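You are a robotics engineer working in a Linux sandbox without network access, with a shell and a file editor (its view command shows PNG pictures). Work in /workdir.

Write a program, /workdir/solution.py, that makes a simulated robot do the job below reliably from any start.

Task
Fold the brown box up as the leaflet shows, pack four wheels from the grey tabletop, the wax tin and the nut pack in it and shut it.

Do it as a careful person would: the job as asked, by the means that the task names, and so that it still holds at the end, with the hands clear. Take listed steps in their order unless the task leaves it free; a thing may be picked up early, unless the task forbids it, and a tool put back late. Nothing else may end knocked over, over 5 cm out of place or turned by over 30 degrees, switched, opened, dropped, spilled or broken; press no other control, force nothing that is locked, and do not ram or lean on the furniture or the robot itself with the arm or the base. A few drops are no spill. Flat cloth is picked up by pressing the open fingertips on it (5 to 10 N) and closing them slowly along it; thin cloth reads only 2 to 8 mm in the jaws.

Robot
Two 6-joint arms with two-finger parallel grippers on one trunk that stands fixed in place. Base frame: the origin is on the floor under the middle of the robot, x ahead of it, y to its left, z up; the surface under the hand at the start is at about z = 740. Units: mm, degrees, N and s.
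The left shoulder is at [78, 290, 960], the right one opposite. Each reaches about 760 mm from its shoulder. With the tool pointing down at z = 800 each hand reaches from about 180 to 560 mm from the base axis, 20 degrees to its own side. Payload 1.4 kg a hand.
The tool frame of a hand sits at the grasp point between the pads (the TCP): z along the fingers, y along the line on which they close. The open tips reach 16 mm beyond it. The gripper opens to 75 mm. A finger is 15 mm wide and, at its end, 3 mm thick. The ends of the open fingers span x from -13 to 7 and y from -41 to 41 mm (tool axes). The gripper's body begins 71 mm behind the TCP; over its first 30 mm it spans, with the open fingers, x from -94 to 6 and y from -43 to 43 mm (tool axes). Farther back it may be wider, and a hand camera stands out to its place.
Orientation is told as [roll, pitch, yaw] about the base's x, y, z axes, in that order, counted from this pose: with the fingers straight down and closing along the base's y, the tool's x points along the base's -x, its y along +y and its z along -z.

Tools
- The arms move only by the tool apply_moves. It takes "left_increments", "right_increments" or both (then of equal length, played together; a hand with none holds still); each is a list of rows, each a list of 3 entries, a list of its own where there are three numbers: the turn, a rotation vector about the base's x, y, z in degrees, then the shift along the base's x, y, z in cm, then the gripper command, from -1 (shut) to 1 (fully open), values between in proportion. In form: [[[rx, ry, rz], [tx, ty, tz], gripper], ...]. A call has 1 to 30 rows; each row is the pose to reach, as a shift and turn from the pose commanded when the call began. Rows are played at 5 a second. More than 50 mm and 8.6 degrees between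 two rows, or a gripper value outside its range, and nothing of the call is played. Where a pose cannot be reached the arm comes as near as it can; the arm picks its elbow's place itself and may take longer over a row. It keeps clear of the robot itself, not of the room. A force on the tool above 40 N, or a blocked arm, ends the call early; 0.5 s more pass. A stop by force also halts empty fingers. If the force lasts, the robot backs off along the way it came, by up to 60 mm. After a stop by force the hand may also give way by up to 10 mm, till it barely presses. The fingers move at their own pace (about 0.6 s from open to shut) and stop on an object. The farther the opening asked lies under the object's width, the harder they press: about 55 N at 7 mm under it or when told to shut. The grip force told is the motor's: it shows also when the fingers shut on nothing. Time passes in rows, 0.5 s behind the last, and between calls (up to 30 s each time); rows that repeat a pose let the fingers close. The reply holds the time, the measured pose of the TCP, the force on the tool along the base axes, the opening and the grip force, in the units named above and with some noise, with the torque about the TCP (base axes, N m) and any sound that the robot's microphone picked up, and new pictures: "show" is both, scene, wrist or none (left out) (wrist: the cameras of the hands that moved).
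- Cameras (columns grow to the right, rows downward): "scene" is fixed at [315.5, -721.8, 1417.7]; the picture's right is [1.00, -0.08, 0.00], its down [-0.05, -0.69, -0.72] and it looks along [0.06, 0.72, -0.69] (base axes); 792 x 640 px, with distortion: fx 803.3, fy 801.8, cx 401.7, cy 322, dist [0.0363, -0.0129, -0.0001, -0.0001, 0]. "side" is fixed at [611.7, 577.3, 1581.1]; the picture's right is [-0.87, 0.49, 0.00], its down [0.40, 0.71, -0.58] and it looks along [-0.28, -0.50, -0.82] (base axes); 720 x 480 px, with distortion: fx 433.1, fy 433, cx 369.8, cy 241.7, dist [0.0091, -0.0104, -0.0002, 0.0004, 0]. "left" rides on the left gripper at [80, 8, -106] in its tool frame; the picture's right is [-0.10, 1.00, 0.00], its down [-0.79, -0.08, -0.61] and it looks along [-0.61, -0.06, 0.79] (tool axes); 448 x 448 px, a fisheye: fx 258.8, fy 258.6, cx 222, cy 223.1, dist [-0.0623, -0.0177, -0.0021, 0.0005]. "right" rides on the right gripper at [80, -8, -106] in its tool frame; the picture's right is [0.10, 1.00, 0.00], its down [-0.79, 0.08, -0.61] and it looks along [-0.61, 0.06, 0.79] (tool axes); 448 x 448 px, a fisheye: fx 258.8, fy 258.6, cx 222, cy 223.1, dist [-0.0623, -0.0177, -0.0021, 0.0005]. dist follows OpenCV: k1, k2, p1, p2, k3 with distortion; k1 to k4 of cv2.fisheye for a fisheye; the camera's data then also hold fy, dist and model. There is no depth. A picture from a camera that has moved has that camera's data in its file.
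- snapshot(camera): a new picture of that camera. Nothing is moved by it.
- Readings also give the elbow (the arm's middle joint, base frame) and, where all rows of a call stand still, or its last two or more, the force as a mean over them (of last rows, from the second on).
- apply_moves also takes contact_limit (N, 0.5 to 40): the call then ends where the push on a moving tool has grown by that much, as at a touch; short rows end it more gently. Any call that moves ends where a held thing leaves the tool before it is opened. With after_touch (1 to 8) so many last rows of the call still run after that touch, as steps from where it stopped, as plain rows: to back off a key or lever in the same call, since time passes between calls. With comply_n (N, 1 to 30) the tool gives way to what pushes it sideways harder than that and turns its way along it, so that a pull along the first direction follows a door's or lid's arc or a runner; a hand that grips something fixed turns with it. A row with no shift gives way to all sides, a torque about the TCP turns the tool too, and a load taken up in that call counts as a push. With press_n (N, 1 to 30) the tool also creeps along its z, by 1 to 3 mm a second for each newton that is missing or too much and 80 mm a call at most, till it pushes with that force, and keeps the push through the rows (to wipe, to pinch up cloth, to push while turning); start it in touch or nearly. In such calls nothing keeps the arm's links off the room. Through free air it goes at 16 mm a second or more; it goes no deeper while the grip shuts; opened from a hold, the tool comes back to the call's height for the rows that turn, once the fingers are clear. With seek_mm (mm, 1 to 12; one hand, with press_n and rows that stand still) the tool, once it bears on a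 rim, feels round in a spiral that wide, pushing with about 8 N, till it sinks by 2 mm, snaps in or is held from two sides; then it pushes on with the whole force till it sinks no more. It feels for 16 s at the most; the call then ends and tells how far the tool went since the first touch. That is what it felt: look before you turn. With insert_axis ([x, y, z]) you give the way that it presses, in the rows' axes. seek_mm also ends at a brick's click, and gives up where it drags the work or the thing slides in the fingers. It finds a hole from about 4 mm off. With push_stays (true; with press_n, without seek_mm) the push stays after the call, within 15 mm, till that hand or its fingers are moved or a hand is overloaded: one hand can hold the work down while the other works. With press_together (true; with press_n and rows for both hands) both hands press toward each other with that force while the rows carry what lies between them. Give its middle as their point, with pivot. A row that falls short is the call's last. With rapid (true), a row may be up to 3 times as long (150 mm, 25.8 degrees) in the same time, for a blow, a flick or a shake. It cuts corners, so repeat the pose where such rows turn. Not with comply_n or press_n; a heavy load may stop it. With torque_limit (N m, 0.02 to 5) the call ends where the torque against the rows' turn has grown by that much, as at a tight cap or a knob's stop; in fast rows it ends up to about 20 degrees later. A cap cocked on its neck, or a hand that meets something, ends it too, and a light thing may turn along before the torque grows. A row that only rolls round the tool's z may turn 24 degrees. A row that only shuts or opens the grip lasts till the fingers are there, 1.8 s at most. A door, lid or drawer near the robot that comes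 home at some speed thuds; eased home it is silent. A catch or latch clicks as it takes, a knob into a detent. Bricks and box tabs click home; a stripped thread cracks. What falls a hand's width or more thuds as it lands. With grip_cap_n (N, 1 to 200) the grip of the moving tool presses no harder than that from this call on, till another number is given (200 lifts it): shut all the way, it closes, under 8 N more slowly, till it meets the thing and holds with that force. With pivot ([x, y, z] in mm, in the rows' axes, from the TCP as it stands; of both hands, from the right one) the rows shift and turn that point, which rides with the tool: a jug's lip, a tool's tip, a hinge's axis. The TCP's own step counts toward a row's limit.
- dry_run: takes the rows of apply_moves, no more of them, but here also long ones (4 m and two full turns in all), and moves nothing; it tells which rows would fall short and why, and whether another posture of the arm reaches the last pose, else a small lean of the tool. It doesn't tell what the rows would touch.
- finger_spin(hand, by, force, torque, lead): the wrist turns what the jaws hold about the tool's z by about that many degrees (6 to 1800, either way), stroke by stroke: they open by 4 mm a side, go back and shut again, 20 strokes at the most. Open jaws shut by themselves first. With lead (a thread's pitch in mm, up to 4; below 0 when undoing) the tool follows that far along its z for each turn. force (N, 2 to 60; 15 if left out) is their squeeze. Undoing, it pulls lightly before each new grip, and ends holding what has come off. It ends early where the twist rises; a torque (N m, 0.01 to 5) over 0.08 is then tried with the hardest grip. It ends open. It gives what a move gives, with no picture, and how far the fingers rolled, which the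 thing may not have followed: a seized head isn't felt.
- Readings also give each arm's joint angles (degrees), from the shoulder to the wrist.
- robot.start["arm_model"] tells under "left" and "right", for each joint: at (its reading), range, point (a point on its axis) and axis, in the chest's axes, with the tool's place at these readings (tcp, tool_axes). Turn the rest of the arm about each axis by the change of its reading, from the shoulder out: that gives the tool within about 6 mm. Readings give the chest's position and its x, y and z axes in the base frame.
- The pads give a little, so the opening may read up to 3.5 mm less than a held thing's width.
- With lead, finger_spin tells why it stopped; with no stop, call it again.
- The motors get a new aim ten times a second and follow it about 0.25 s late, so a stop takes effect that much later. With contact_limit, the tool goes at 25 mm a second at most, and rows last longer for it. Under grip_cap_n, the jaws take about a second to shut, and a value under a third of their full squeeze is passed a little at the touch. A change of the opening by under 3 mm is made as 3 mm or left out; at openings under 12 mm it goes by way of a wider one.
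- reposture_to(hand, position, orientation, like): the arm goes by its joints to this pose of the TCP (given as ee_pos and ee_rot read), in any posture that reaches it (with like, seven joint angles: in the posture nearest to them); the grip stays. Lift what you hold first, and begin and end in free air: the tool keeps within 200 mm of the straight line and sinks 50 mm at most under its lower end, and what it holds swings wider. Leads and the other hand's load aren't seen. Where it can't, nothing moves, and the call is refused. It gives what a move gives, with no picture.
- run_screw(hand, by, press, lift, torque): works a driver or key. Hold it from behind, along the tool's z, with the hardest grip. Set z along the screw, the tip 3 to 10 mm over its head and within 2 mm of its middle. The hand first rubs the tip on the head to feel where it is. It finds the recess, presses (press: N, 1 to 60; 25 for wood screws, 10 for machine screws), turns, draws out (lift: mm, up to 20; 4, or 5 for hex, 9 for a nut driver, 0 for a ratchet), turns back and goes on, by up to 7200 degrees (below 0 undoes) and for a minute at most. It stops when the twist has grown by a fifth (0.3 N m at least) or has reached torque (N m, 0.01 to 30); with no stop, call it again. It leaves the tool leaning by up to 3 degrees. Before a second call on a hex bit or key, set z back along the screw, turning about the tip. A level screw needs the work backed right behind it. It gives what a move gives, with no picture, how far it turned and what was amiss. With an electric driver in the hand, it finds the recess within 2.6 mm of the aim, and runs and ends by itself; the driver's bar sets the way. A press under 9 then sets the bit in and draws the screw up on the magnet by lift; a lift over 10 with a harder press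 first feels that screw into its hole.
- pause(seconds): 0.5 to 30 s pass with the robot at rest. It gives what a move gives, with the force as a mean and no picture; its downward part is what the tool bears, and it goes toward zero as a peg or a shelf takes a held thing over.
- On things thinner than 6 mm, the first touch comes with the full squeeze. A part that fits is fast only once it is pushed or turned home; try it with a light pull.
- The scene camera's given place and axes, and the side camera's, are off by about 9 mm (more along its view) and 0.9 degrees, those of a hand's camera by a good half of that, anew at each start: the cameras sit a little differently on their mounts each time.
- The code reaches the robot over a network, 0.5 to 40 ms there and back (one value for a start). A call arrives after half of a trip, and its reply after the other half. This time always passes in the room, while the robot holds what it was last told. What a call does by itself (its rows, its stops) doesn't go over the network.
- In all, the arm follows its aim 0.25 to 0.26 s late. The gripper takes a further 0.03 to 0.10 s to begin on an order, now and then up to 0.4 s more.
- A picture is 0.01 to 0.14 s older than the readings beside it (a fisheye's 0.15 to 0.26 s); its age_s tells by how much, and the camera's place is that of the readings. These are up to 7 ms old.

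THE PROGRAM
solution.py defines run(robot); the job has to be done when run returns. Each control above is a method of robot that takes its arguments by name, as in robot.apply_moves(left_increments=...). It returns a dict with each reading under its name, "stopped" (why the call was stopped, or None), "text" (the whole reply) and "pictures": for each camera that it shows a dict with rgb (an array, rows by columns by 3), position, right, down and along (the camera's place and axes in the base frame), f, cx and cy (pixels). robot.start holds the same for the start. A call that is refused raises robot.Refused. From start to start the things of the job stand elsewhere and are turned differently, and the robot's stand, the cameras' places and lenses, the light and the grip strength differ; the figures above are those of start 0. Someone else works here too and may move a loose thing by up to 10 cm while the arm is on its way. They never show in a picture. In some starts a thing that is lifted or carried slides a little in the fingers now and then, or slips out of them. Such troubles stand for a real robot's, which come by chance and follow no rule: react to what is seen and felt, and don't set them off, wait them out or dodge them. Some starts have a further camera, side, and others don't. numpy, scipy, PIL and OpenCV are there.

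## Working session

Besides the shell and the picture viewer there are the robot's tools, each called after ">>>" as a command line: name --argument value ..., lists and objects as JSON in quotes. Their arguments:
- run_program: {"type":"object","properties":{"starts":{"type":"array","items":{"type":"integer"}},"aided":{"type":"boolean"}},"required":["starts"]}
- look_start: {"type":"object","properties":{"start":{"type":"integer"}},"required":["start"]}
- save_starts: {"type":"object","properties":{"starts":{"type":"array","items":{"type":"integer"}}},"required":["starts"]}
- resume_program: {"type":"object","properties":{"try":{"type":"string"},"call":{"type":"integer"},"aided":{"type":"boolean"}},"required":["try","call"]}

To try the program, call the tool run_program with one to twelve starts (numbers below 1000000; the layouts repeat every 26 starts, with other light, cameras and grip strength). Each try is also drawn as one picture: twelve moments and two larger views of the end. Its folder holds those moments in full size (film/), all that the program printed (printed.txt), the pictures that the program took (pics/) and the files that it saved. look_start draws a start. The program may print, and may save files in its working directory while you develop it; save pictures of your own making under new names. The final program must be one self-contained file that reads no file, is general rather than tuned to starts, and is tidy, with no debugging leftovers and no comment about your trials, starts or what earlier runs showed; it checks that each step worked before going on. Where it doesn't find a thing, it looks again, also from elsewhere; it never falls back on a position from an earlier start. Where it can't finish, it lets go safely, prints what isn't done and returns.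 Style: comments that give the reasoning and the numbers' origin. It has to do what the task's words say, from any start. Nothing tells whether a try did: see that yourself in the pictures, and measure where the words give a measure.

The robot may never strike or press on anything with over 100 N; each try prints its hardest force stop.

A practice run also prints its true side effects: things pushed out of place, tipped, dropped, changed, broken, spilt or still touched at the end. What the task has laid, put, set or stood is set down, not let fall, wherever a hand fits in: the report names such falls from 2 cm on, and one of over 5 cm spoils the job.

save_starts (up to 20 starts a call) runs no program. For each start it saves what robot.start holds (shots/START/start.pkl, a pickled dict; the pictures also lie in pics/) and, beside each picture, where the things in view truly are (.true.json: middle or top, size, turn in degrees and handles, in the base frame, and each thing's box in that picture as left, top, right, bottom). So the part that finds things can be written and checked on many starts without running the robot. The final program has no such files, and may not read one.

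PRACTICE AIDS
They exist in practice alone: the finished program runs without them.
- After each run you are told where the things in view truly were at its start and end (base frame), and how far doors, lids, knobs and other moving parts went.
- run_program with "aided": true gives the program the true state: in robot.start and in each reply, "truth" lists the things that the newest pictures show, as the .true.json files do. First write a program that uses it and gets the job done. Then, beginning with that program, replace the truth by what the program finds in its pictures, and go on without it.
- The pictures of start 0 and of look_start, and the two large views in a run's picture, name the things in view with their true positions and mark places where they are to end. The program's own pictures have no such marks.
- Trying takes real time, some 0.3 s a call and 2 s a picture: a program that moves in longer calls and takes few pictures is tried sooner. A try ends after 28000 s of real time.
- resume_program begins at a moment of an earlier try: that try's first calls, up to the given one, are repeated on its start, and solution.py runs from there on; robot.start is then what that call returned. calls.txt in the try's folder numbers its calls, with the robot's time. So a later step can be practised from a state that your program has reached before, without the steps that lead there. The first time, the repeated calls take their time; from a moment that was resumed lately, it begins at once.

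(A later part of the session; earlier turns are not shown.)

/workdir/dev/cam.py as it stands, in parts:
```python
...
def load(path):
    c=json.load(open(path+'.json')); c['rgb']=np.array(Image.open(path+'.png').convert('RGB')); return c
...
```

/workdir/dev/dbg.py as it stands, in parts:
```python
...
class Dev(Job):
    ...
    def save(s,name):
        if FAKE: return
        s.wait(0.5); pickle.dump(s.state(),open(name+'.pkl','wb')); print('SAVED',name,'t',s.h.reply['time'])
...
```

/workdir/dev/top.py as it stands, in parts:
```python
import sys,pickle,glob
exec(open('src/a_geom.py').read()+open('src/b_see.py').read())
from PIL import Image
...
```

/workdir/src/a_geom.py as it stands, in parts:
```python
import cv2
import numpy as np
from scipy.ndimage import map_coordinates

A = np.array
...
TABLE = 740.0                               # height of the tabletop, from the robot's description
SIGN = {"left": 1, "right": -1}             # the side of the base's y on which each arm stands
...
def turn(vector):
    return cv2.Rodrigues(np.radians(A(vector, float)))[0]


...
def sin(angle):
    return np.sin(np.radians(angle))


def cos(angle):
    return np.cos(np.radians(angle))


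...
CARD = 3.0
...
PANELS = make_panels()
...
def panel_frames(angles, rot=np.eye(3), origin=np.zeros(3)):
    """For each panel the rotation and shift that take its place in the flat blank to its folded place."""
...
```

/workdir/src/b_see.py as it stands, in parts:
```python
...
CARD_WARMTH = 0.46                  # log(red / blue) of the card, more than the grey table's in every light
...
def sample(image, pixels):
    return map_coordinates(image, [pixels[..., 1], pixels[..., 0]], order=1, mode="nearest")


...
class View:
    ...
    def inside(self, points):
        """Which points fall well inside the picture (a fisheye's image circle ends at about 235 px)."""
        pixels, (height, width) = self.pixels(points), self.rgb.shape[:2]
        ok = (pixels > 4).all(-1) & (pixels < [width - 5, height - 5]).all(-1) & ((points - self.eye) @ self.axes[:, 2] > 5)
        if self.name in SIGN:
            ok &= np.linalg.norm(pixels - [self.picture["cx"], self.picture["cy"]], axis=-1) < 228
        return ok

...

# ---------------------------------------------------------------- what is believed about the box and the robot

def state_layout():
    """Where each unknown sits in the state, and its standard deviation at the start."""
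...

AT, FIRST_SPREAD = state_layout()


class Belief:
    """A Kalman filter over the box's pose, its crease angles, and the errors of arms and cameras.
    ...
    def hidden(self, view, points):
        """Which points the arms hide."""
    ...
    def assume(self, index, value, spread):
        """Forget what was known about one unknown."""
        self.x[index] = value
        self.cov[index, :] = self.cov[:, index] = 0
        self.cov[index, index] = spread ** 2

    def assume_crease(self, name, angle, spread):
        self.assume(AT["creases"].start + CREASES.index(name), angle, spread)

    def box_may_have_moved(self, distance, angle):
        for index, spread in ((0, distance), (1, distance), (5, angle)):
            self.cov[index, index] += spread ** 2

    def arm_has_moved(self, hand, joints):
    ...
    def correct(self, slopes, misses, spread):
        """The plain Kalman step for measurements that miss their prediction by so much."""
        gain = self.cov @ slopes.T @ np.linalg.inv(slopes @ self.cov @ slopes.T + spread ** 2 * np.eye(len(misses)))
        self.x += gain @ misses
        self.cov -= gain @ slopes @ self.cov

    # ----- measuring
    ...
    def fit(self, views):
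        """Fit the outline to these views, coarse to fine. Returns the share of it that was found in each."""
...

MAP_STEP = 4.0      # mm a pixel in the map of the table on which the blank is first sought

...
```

View /workdir/dev/lay.png

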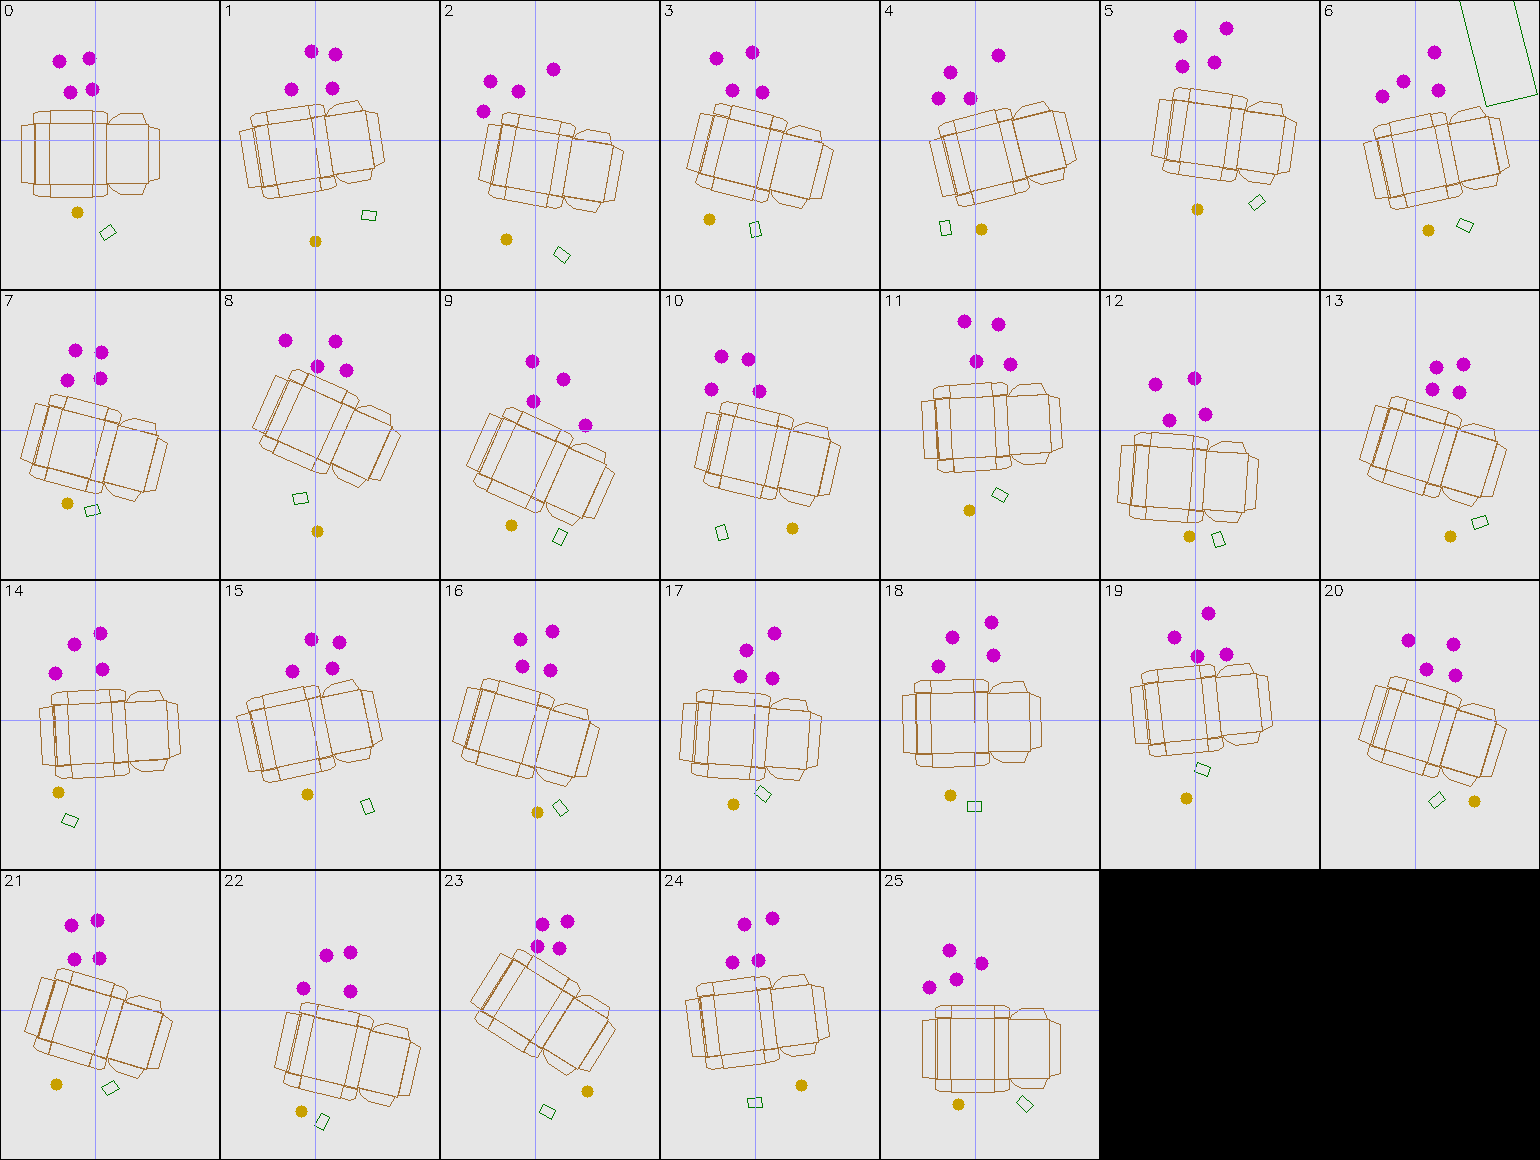

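View /workdir/dev/topv.png

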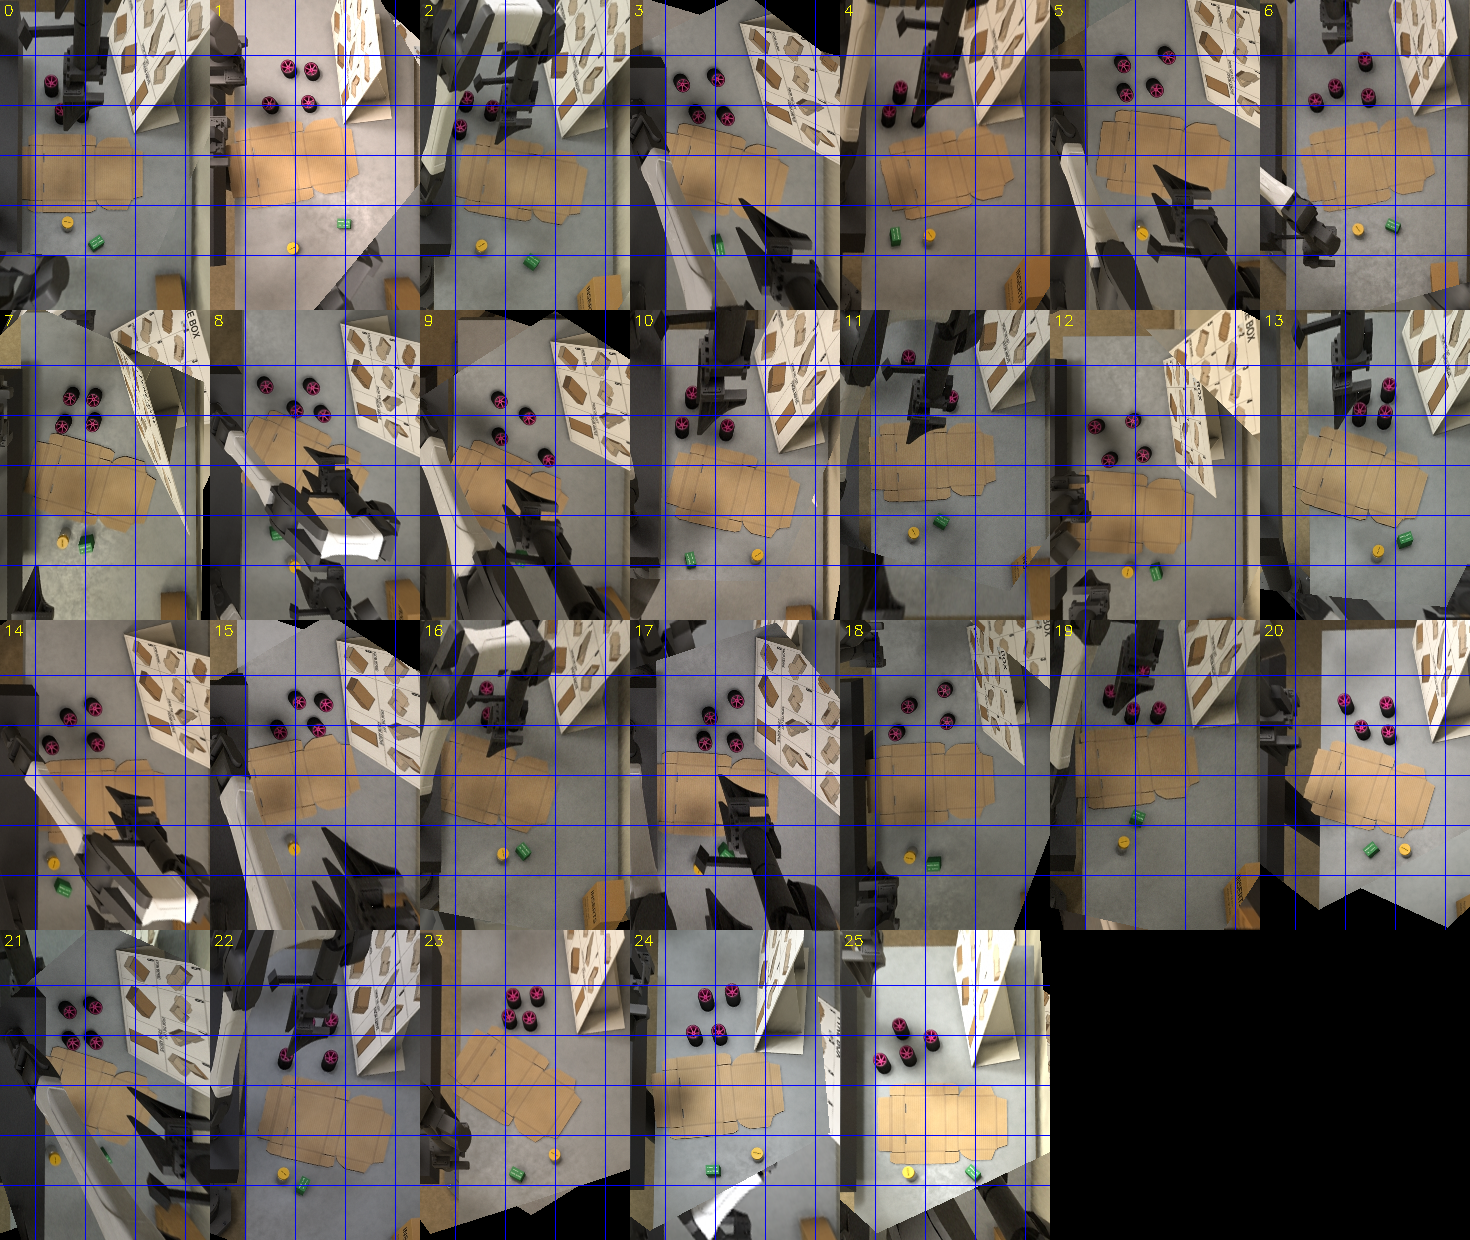

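```bash
cd /workdir && cat > dev/t2.py <<'E'
import json,glob,numpy as np,cv2
from PIL import Image
tiles={'wheel':[],'wax tin':[],'nut pack':[]}
for s in range(26):
    for cam in('left','right','scene'):
        T=json.load(open(f'shots/{s}/pics/000_{cam}.true.json'))['things']; im=np.array(Image.open(f'shots/{s}/pics/000_{cam}.png').convert('RGB'))
        done=set()
        for t in T:
            if t['name'] in tiles and t['name'] not in done:
                l,tp,r,b=t['box']
                if r-l<30 or b-tp<30: continue
                done.add(t['name']); c=((l+r)//2,(tp+b)//2); h=int(max(r-l,b-tp)*.7)
                k=96/(2*h); tiles[t['name']].append(cv2.warpAffine(im,np.array([[k,0,k*(h-c[0])],[0,k,k*(h-c[1])]]),(96,96),flags=cv2.INTER_CUBIC))
rows=[]
for n,v in tiles.items():
    v=(v+[v[0]*0]*32)[:32]; rows+=[np.hstack(v[:16]),np.hstack(v[16:])]
Image.fromarray(np.vstack(rows)).save('dev/v.png')
E
python3 dev/t2.py
```

```text
Traceback (most recent call last):
  File "/workdir/dev/t2.py", line 10, in <module>
    l,tp,r,b=t['box']
             ~^^^^^^^
KeyError: 'box'
```

View /workdir/dev/v.png

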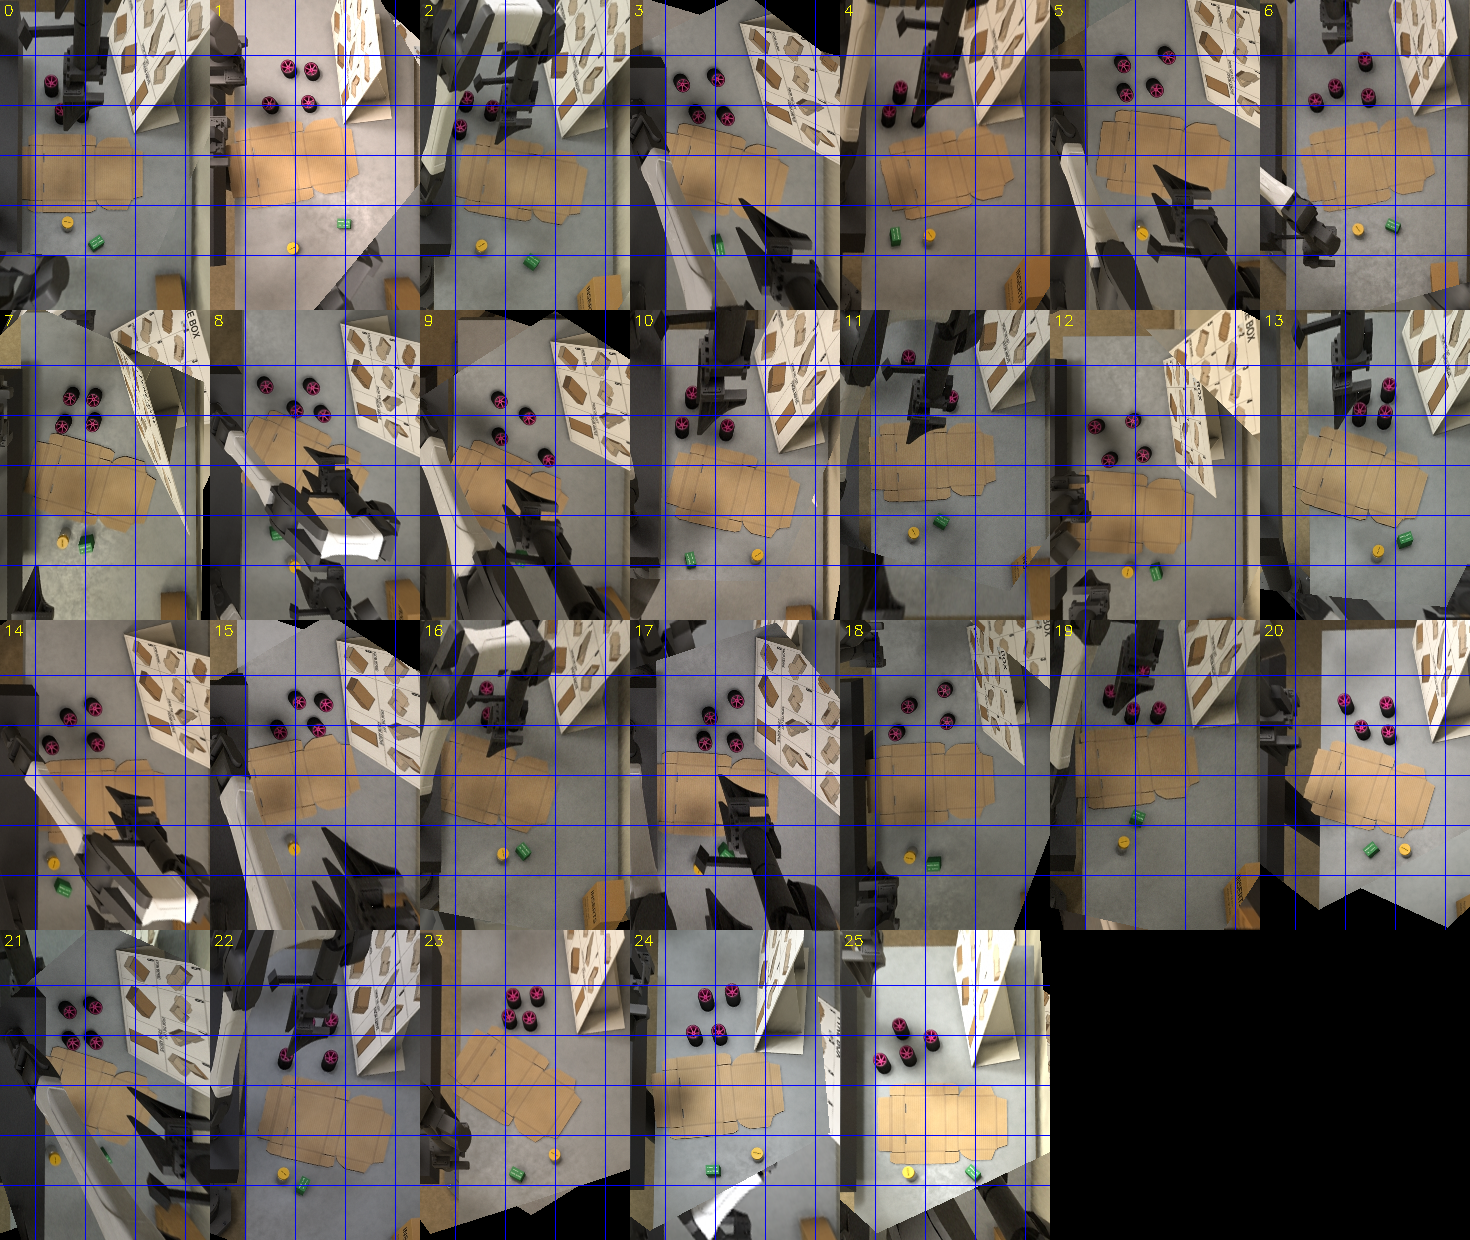

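```bash
cd /workdir && sed -i "s/if t\['name'\] in tiles and/if t['name'] in tiles and 'box' in t and/" dev/t2.py && python3 dev/t2.py && cp dev/v.png dev/v2.png
```

```text
(no output)
```

View /workdir/dev/v2.png

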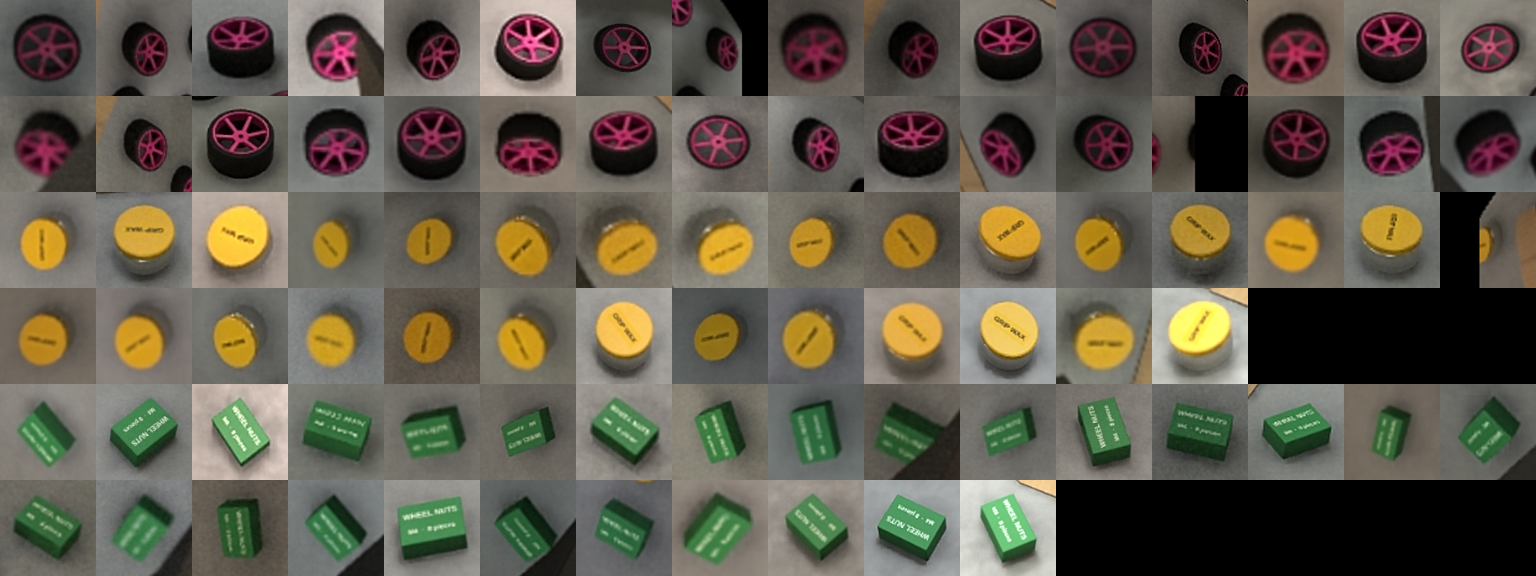

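```bash
cd /workdir && cp -r src dev/src_051 && python3 - <<'E'
s=open('src/b_see.py').read()
i=s.index("MAP_STEP = 4.0")
s=s[:i].rstrip()+'''

    # ----- searching, for changes too large for the fit

    def card_map(self, view):
        """For each place on the map: 1 where the view shows card that way, -1 bare table, 0 something else."""
        points = TABLE_MAP.reshape(-1, 3)
        visible = view.inside(points)
        visible[visible] = ~self.hidden(view, points[visible])
        pixels = view.pixels(points)
        card, light = np.clip(sample(view.warmth, pixels) / CARD_WARMTH * 4 - 2, -1, 1), sample(view.light, pixels)
        visible &= light > np.where(card > 0, 0.25, 0.5)        # card in shade is dark, but so are the arms and tyres
        return (card * visible).reshape(TABLE_MAP.shape[:2]).astype(np.float32)

    def seek(self, views, maps, distance, angle):
        """Slide and turn the box over the maps, and put it where it covers most card and least table."""
        middle, yaw, rim = self.box()[1], self.x[YAW], int(distance / MAP_STEP)
        turns = np.arange(-angle, angle + 1, 3)
        cover = A([sum(cv2.matchTemplate(np.pad(card, rim), silhouette(self.angles(), turn((yaw + more) * Z), middle, view.eye), cv2.TM_CCORR)
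                       for view, card in zip(views, maps)) for more in turns])
        k, i, j = np.unravel_index(cover.argmax(), cover.shape)
        nearby = cover[np.abs(turns) <= 3, rim - 2:rim + 3, rim - 2:rim + 3]
        if cover.max() > nearby.max() + 30 * len(views):        # 30 map cells: one long edge off by 2 mm
            self.assume_box(middle[0] + (i - rim) * MAP_STEP, middle[1] + (j - rim) * MAP_STEP, yaw + turns[k], 10, 3)

    def scan(self, views, maps, name):
        """The angle of a crease that suits the maps best. The one believed stays unless another is clearly better."""
        angles, candidates = self.angles(), np.arange(0, 131, 5.0)
        cover = [sum((card * silhouette({**angles, name: angle}, *self.box(), view.eye)).sum() for view, card in zip(views, maps))
                 for angle in candidates]
        return candidates[np.argmax(cover - 25 * len(views) ** 0.5 * np.minimum(np.abs(candidates - angles[name]) / 25, 1))]

    def track(self, views, creases=(), distance=130, angle=30):
        """Find the box, and the angles of these creases, in new views. Returns the best share of its outline found."""
        maps = [self.card_map(view) for view in views]
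        self.seek(views, maps, distance, angle)
        trial = copy.deepcopy(self)
        trial.fit(views)
        for name in creases:
            found = trial.scan(views, maps, name)
            if abs(found - trial.angles()[name]) > 8:
                trial.assume_crease(name, found, 5)
                self.assume_crease(name, found, 5)
        return max(self.fit(views))


# ---------------------------------------------------------------- the things to be packed

class Kind(NamedTuple):
    hand: str           # the arm on whose side these things lie
    count: int
    size: tuple         # length, width, height
    mark: tuple         # length, width and depth of its coloured part, which is at the top
    least: tuple        # that colour: at least these logarithms of red / green, green / blue,
    most: tuple         # and at most these


KINDS = {"wheel": Kind("left", 4, (57, 57, 27), (51, 51, 0), (0.5, -9), (9, -0.15)),
         "wax tin": Kind("right", 1, (45, 45, 26), (45, 45, 4), (-0.1, 0.65), (0.6, 9)),
         "nut pack": Kind("right", 1, (52, 36, 22), (52, 36, 22), (-9, 0.15), (-0.3, 9))}


class Thing(NamedTuple):
    name: str
    place: np.ndarray   # the middle of its underside
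    yaw: float          # of its length
    doubt: float        # how far off the place may be

    def rim(self):
        """Points round its upper edge."""
        length, width, height = KINDS[self.name].size
        ring = A([[cos(a), sin(a), 0] for a in range(0, 360, 15)])
        if length != width:
            ring /= np.abs(ring).max(1, keepdims=True)
        return self.place + height * Z + ring * [length / 2, width / 2, 0] @ turn(self.yaw * Z).T


def find_things(view, name, base=TABLE):
    """The things of this kind that stand at that height. The coloured part is mapped onto the planes of its
    top and of its bottom; what both maps share is its ground plan, free of the sides that the camera sees."""
    kind, step = KINDS[name], 1.5
    red, green, blue = np.moveaxis(np.log(view.rgb + 0.04), -1, 0)
    hue = np.stack([red - green, green - blue], -1)
    mask = np.minimum(hue - kind.least, kind.most - hue).min(-1) - (view.rgb.max(2) < 0.15)
    grid, plan = table_grid(step), True
    for depth in {0, kind.mark[2]}:
        points = grid + (base - TABLE + kind.size[2] - depth) * Z
        plan = plan & view.inside(points) & (sample(mask, view.pixels(points)) > 0)
    things = []
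    for contour in cv2.findContours(plan.astype(np.uint8), cv2.RETR_EXTERNAL, cv2.CHAIN_APPROX_NONE)[0]:
        corners = cv2.boxPoints(cv2.minAreaRect(contour))[:, ::-1] * step + grid[0, 0, :2]
        length, width = sorted((corners[1] - corners[0], corners[2] - corners[1]), key=np.linalg.norm, reverse=True)
        misfit = np.abs(np.linalg.norm([length, width], axis=1) + step - kind.mark[:2]).max()
        if np.linalg.norm(width) > 10 and misfit < 35:
            place = A([*corners.mean(0), base])
            doubt = misfit / 2 + np.linalg.norm(place - view.eye) / 150
            things.append(Thing(name, place, np.degrees(np.arctan2(length[1], length[0])), doubt))
    return things


def merged(things):
    """Of several sightings of one thing the surest is kept."""
    kept = []
    for thing in sorted(things, key=lambda thing: thing.doubt):
        same = [other for other in kept if other.name == thing.name]
        if len(same) < KINDS[thing.name].count and all(np.linalg.norm(other.place - thing.place) > 42 for other in same):
            kept.append(thing)
    return kept
'''
s=s.replace('''# ---------------------------------------------------------------- what is believed about the box and the robot
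''','''def table_grid(step):
    """Places on the table, as far as things may lie on it."""
    return np.stack(np.meshgrid(np.arange(150, 820, step), np.arange(-580, 560, step), [TABLE], indexing="ij"), -1)[:, :, 0]


MAP_STEP = 4.0
TABLE_MAP = table_grid(MAP_STEP)


def silhouette(angles, rot, origin, eye):
    """The part of the table's map that the box covers as seen from the eye."""
    image = np.zeros(TABLE_MAP.shape[:2], np.float32)
    for name, (axes, shift) in panel_frames(angles, rot, origin).items():
        rays = np.insert(PANELS[name].corners, 2, CARD / 2, axis=1) @ axes.T + shift - eye
        ground = eye + rays * (eye[2] - TABLE) / np.maximum(-rays[:, 2:], 20)
        cv2.fillConvexPoly(image, np.round((ground - TABLE_MAP[0, 0])[:, 1::-1] / MAP_STEP * 16).astype(np.int32), 1.0, shift=4)
    return image


# ---------------------------------------------------------------- what is believed about the box and the robot
''')
s=s.replace('''AT, FIRST_SPREAD = state_layout()
''','''AT, FIRST_SPREAD = state_layout()
YAW = AT["box"].stop - 1
POSE = [0, 1, YAW]                  # where the box's x, y and yaw sit in the state
''')
s=s.replace('''    def box_may_have_moved(self, distance, angle):
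        for index, spread in ((0, distance), (1, distance), (5, angle)):
            self.cov[index, index] += spread ** 2
''','''    def assume_box(self, x, y, yaw, distance, angle):
        for index, value, spread in zip(POSE, (x, y, yaw), (distance, distance, angle)):
            self.assume(index, value, spread)

    def box_may_have_moved(self, distance, angle):
        self.cov[POSE, POSE] += A([distance, distance, angle]) ** 2
''')
s=s.replace('''        """The plain Kalman step for measurements that miss their prediction by so much."""
        gain = self.cov @ slopes.T @ np.linalg.inv(slopes @ self.cov @ slopes.T + spread ** 2 * np.eye(len(misses)))
        self.x += gain @ misses
        self.cov -= gain @ slopes @ self.cov
''','''        """The plain Kalman step for measurements that miss their prediction by so much, unless that is over 5 sigma."""
        weight = np.linalg.inv(slopes @ self.cov @ slopes.T + spread ** 2 * np.eye(len(misses)))
        if misses @ weight @ misses < 25:
            gain = self.cov @ slopes.T @ weight
            self.x += gain @ misses
            self.cov -= gain @ slopes @ self.cov
''')
open('src/b_see.py','w').write(s)
s=open('src/a_geom.py').read()
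s=s.replace("import cv2\nimport numpy as np\nfrom scipy.ndimage import map_coordinates\n","import copy\nfrom typing import NamedTuple\n\nimport cv2\nimport numpy as np\nfrom scipy.ndimage import map_coordinates\nfrom scipy.spatial.distance import cdist\n")
open('src/a_geom.py','w').write(s)
E
cat > dev/t3.py <<'E'
import glob,json,pickle,time
exec(''.join(open(f).read() for f in sorted(glob.glob('/workdir/src/[a-b]_*.py'))))
np.set_printoptions(precision=0,suppress=True,linewidth=220)
for s in range(26):
    st=pickle.load(open(f'shots/{s}/start.pkl','rb')); T={}
    for f in glob.glob(f'shots/{s}/pics/*.true.json'):
        for t in json.load(open(f))['things']:
            if 'centre' in t and 'moves' not in t: T[(t['name'],tuple(t['centre']))]=t
    box=[t for (n,c),t in T.items() if n=='brown box'][0]
    b=Belief(); b.assume_box(400,-60,0,15,4); t0=time.time()
    V=[b.view(c,st) for c in('scene','side')]
    sh=b.track(V,distance=200,angle=60); t1=time.time()-t0
    out=[]
    V+=[b.view(c,st) for c in SIGN]
    for v in V:
        o=[]
        for n in KINDS:
            for th in find_things(v,n):
                c=min([t for (m,c),t in T.items() if m==n],key=lambda t:np.linalg.norm(A(t['centre'][:2])-th.place[:2]))
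                e=np.linalg.norm(A(c['centre'][:2])-th.place[:2])
                o.append('%s%.0f/%.0f'%(n[-3],e,th.doubt)+('(%+.0f)'%((th.yaw-c['yaw']+90)%180-90) if n=='nut pack' else ''))
        out.append(' '.join(o))
    print(s,b.x[POSE]-[*box['centre'][:2],box['yaw']+90],'%.2f %.1fs %.1fs'%(sh,t1,time.time()-t0-t1),' | '.join(out))
E
python3 dev/t3.py
```

```text
0 [-3. -5. -0.] 0.95 0.9s 1.7s e16/17 e10/9 t10/6 a7/6(-0) | e4/7 e5/7 e5/7 e4/7 t3/17 a10/10(-0) | e21/4 e24/3 e17/3 e22/3 t17/5 a33/5(-2) | e19/5 e27/8 e18/4 t14/4 a22/5(+2)
1 [ 1.  0. -0.] 1.00 0.9s 1.7s e3/9 e2/9 e3/8 e2/9 t1/7 a0/7(-0) | e1/7 e1/7 e2/6 e1/7 | e26/5 e21/8 e23/4 e18/3 t17/7 a31/8(+4) | e31/8 e22/5 e29/6 e17/5 t10/5
2 [ 1. -4. -0.] 0.98 0.9s 1.6s e5/14 e9/17 e5/13 t7/12 a3/11(+0) | e3/10 e3/9 e18/25 e3/9 t5/12 | e27/12 e19/3 e15/3 e14/3 | e57/4 e40/4 e29/14 t27/4 a9/6(+6)
3 [ 0. -3.  0.] 1.00 0.8s 1.6s e3/8 e3/7 e2/7 e3/7 a4/11(+0) | e3/8 e2/7 e2/7 e3/7 t5/19 a5/12(-1) | e7/4 e22/3 e12/3 e24/3 a44/6(+1) | e32/5 e45/5 e32/6 e46/6 t16/3 a18/4(-1)
4 [-12.  -5.  -0.] 0.99 0.8s 1.6s e24/23 e15/14 e13/14 t13/12 a10/11(+0) | e10/9 e11/10 e10/10 e11/9 t6/28 a19/15(+13) | e17/4 e6/3 e9/4 e5/4 t34/17 a21/6(+7) | e42/9 e19/5 e12/10 e13/4 t27/4 a25/3(+4)
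5 [-1.  3.  0.] 1.00 0.8s 1.6s e3/9 e2/9 e2/9 e2/9 t4/13 | e2/9 e1/10 e2/9 e1/10 t2/8 a3/6(-1) | e24/6 e17/5 e9/4 e9/5 t40/7 a49/8(+2) | t11/5
6 [ 5. 11. -0.] 1.00 0.7s 1.6s e14/14 e13/15 e15/14 e14/14 t11/16 a13/12(+0) | e12/10 e12/10 e11/9 e11/9 t14/12 | e16/2 e21/4 e16/2 e15/2 a69/6(+0) | t11/4
7 [ 8. -4. -0.] 0.84 0.8s 1.6s e8/6 e10/7 e9/7 e9/7 a10/11(+1) | e8/9 e9/9 e8/9 e7/8 t7/9 a9/9(+2) | e25/8 e30/5 e20/4 e26/4 | e25/7 e20/5 e15/10 e21/4 t7/3 a6/3(+2)
8 [-3.  3. -0.] 0.95 0.7s 1.6s e4/12 e4/12 e4/13 e3/12 t4/16 a18/19(-53) | e4/9 e2/9 e3/9 e2/10 t1/8 a5/7(+1) | e35/7 e23/16 e23/4 e19/3 a45/5(-8) | e17/5 e17/6 e11/4 t29/5 a22/3(+2)
9 [-0.  2. -0.] 0.98 0.8s 1.8s e1/8 e2/7 e2/8 e2/7 | e3/10 e3/9 e3/10 e2/9 t3/15 a1/14(+1) | e15/4 e1/2 e12/3 a39/7(+5) | e33/8 e30/8 e24/4 t9/3 a10/6(-5)
10 [ 9. -3.  0.] 1.00 0.9s 1.9s e11/9 e8/12 e10/9 t11/7 a11/6(+0) | e9/8 e8/7 e8/7 e9/7 t12/10 a12/10(+0) | e10/3 e9/3 e5/4 e4/3 t25/6 | e24/4 e29/5 e31/5 e23/5 t37/18 a15/5(-1)
11 [-14.   7.   0.] 0.86 0.8s 1.7s e9/17 e15/11 t16/8 a16/8(+1) | e15/7 e16/6 e15/8 e15/7 t18/14 a16/11(+4) | e38/4 e30/19 e38/4 e22/3 | e19/7 e23/8 e12/5 t16/3
12 [ 1. -7. -0.] 0.99 0.8s 1.6s e6/7 e6/7 e6/7 e6/7 t6/10 a7/9(+0) | e23/24 e13/12 e11/23 t7/9 a8/8(+1) | e26/4 e30/4 e19/2 e21/3 t43/13 a55/6(-3) | e9/4 e16/7 e5/4 t8/3 a12/6(-1)
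13 [-6. 14.  0.] 0.79 0.8s 1.6s e17/12 e17/11 e18/13 t14/8 a16/8(-1) | e18/10 e17/10 t19/13 a16/17(-1) | e11/4 e6/4 e10/3 e8/3 a43/6(+5) | e45/7 e52/7 e37/7 e35/5 t36/5 a54/13(-86)
14 [ -7. -22.  -0.] 0.98 0.8s 1.7s e22/13 e22/13 e20/12 e20/12 t24/15 a27/15(-4) | e23/9 e21/7 e21/7 e22/8 t39/21 a50/23(-46) | e14/3 e16/3 e24/4 e30/3 | e29/5 e40/5 e28/5 e17/4 t11/4 a15/4(-1)
15 [7. 6. 0.] 0.94 0.9s 1.7s e9/7 e9/8 e9/7 e8/7 t10/9 | e9/8 e9/8 e8/9 e8/9 t13/12 a8/12(+1) | e4/16 e16/3 e16/3 e10/3 t24/5 a44/6(-2) | e44/5 e33/5 e42/6 e27/5 t15/3
16 [-12.   5.  -1.] 0.98 0.8s 1.7s e23/24 e12/14 t12/12 a13/11(+1) | e12/7 e13/7 e12/7 e12/7 t15/12 a14/9(+0) | e18/4 e16/4 e13/4 e14/3 a42/14(+4) | e9/6 e11/5 e7/4 e8/4 t16/4 a25/6(-0)
17 [1. 7. 1.] 0.97 0.8s 1.6s e7/7 e7/8 e7/7 e7/7 t9/22 a19/14(+40) | e7/11 e8/10 e7/11 e8/10 t5/9 a8/8(+0) | e4/6 e5/3 e5/3 e6/3 | e3/6 e2/3 e2/4 e2/4 t8/4 a9/4(-1)
18 [18. -5.  1.] 0.83 0.8s 1.7s e15/7 e13/7 e15/8 e17/8 t24/10 a22/10(-1) | e13/9 e11/9 e13/9 e14/8 t23/10 | e54/8 e36/6 e51/7 | e36/8 e52/12 e37/11 e30/6 t14/3 a13/4(-1)
19 [-9.  1.  0.] 0.88 0.8s 1.6s e10/14 e9/18 e9/14 e13/17 t7/11 a7/11(-1) | e8/7 e6/7 e8/7 e7/7 t10/10 a8/10(+0) | e16/5 e4/4 e12/5 e9/4 a51/6(-1) | e63/9 e79/13 e51/8 e51/7 t31/4 a40/10(+11)
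20 [ 5. -3. -0.] 0.79 0.9s 1.7s e7/7 e8/8 e7/8 e7/9 t7/7 a5/6(-0) | e23/25 e8/11 t7/9 a5/8(-1) | e60/21 e40/5 e28/4 | e70/11 e51/21 e46/7 e48/6 a12/3(-7)
21 [ 0. -3. -1.] 0.96 0.8s 1.6s e3/8 e4/7 e2/7 e3/7 t2/10 | e3/11 e4/11 e2/11 e8/15 t4/9 a2/8(+1) | e19/4 e19/4 e15/3 e15/3 a17/10(+7) | e4/5 e5/6 e7/5 t9/3 a12/3(-1)
22 [-1. -5.  0.] 1.00 0.9s 1.7s e7/16 e5/13 e8/17 t7/11 a4/12(+1) | e6/10 e5/8 e5/9 e5/8 t7/8 a4/6(+1) | e15/4 e31/5 e23/4 e43/5 | e40/9 e33/7 e22/5 t11/4 a7/4(-2)
23 [ 4.  2. -1.] 0.88 0.8s 1.7s e6/12 e6/11 e6/12 e6/11 t3/10 a3/8(+0) | e5/12 e4/17 e5/12 e6/19 t4/7 a8/5(+0) | e37/20 e41/4 e30/4 e39/5 | t32/6 a28/4(+0)
24 [ 2. -6. -1.] 0.86 0.8s 1.7s e13/9 e10/7 e10/9 e7/8 t13/7 a9/6(-0) | e6/14 e3/15 e8/20 | e21/10 e29/5 e12/6 e28/4 t86/12 | e32/5 e22/5 e30/5 e20/4 a14/4(+3)
25 [ 4. -8.  1.] 1.00 0.7s 1.6s e9/9 e9/8 e11/8 e9/8 t11/7 a8/5(+1) | e7/7 e8/7 e7/7 e9/7 | e4/4 e0/3 e6/3 e5/4 a24/6(+3) | t9/5 a2/9(+2)
```

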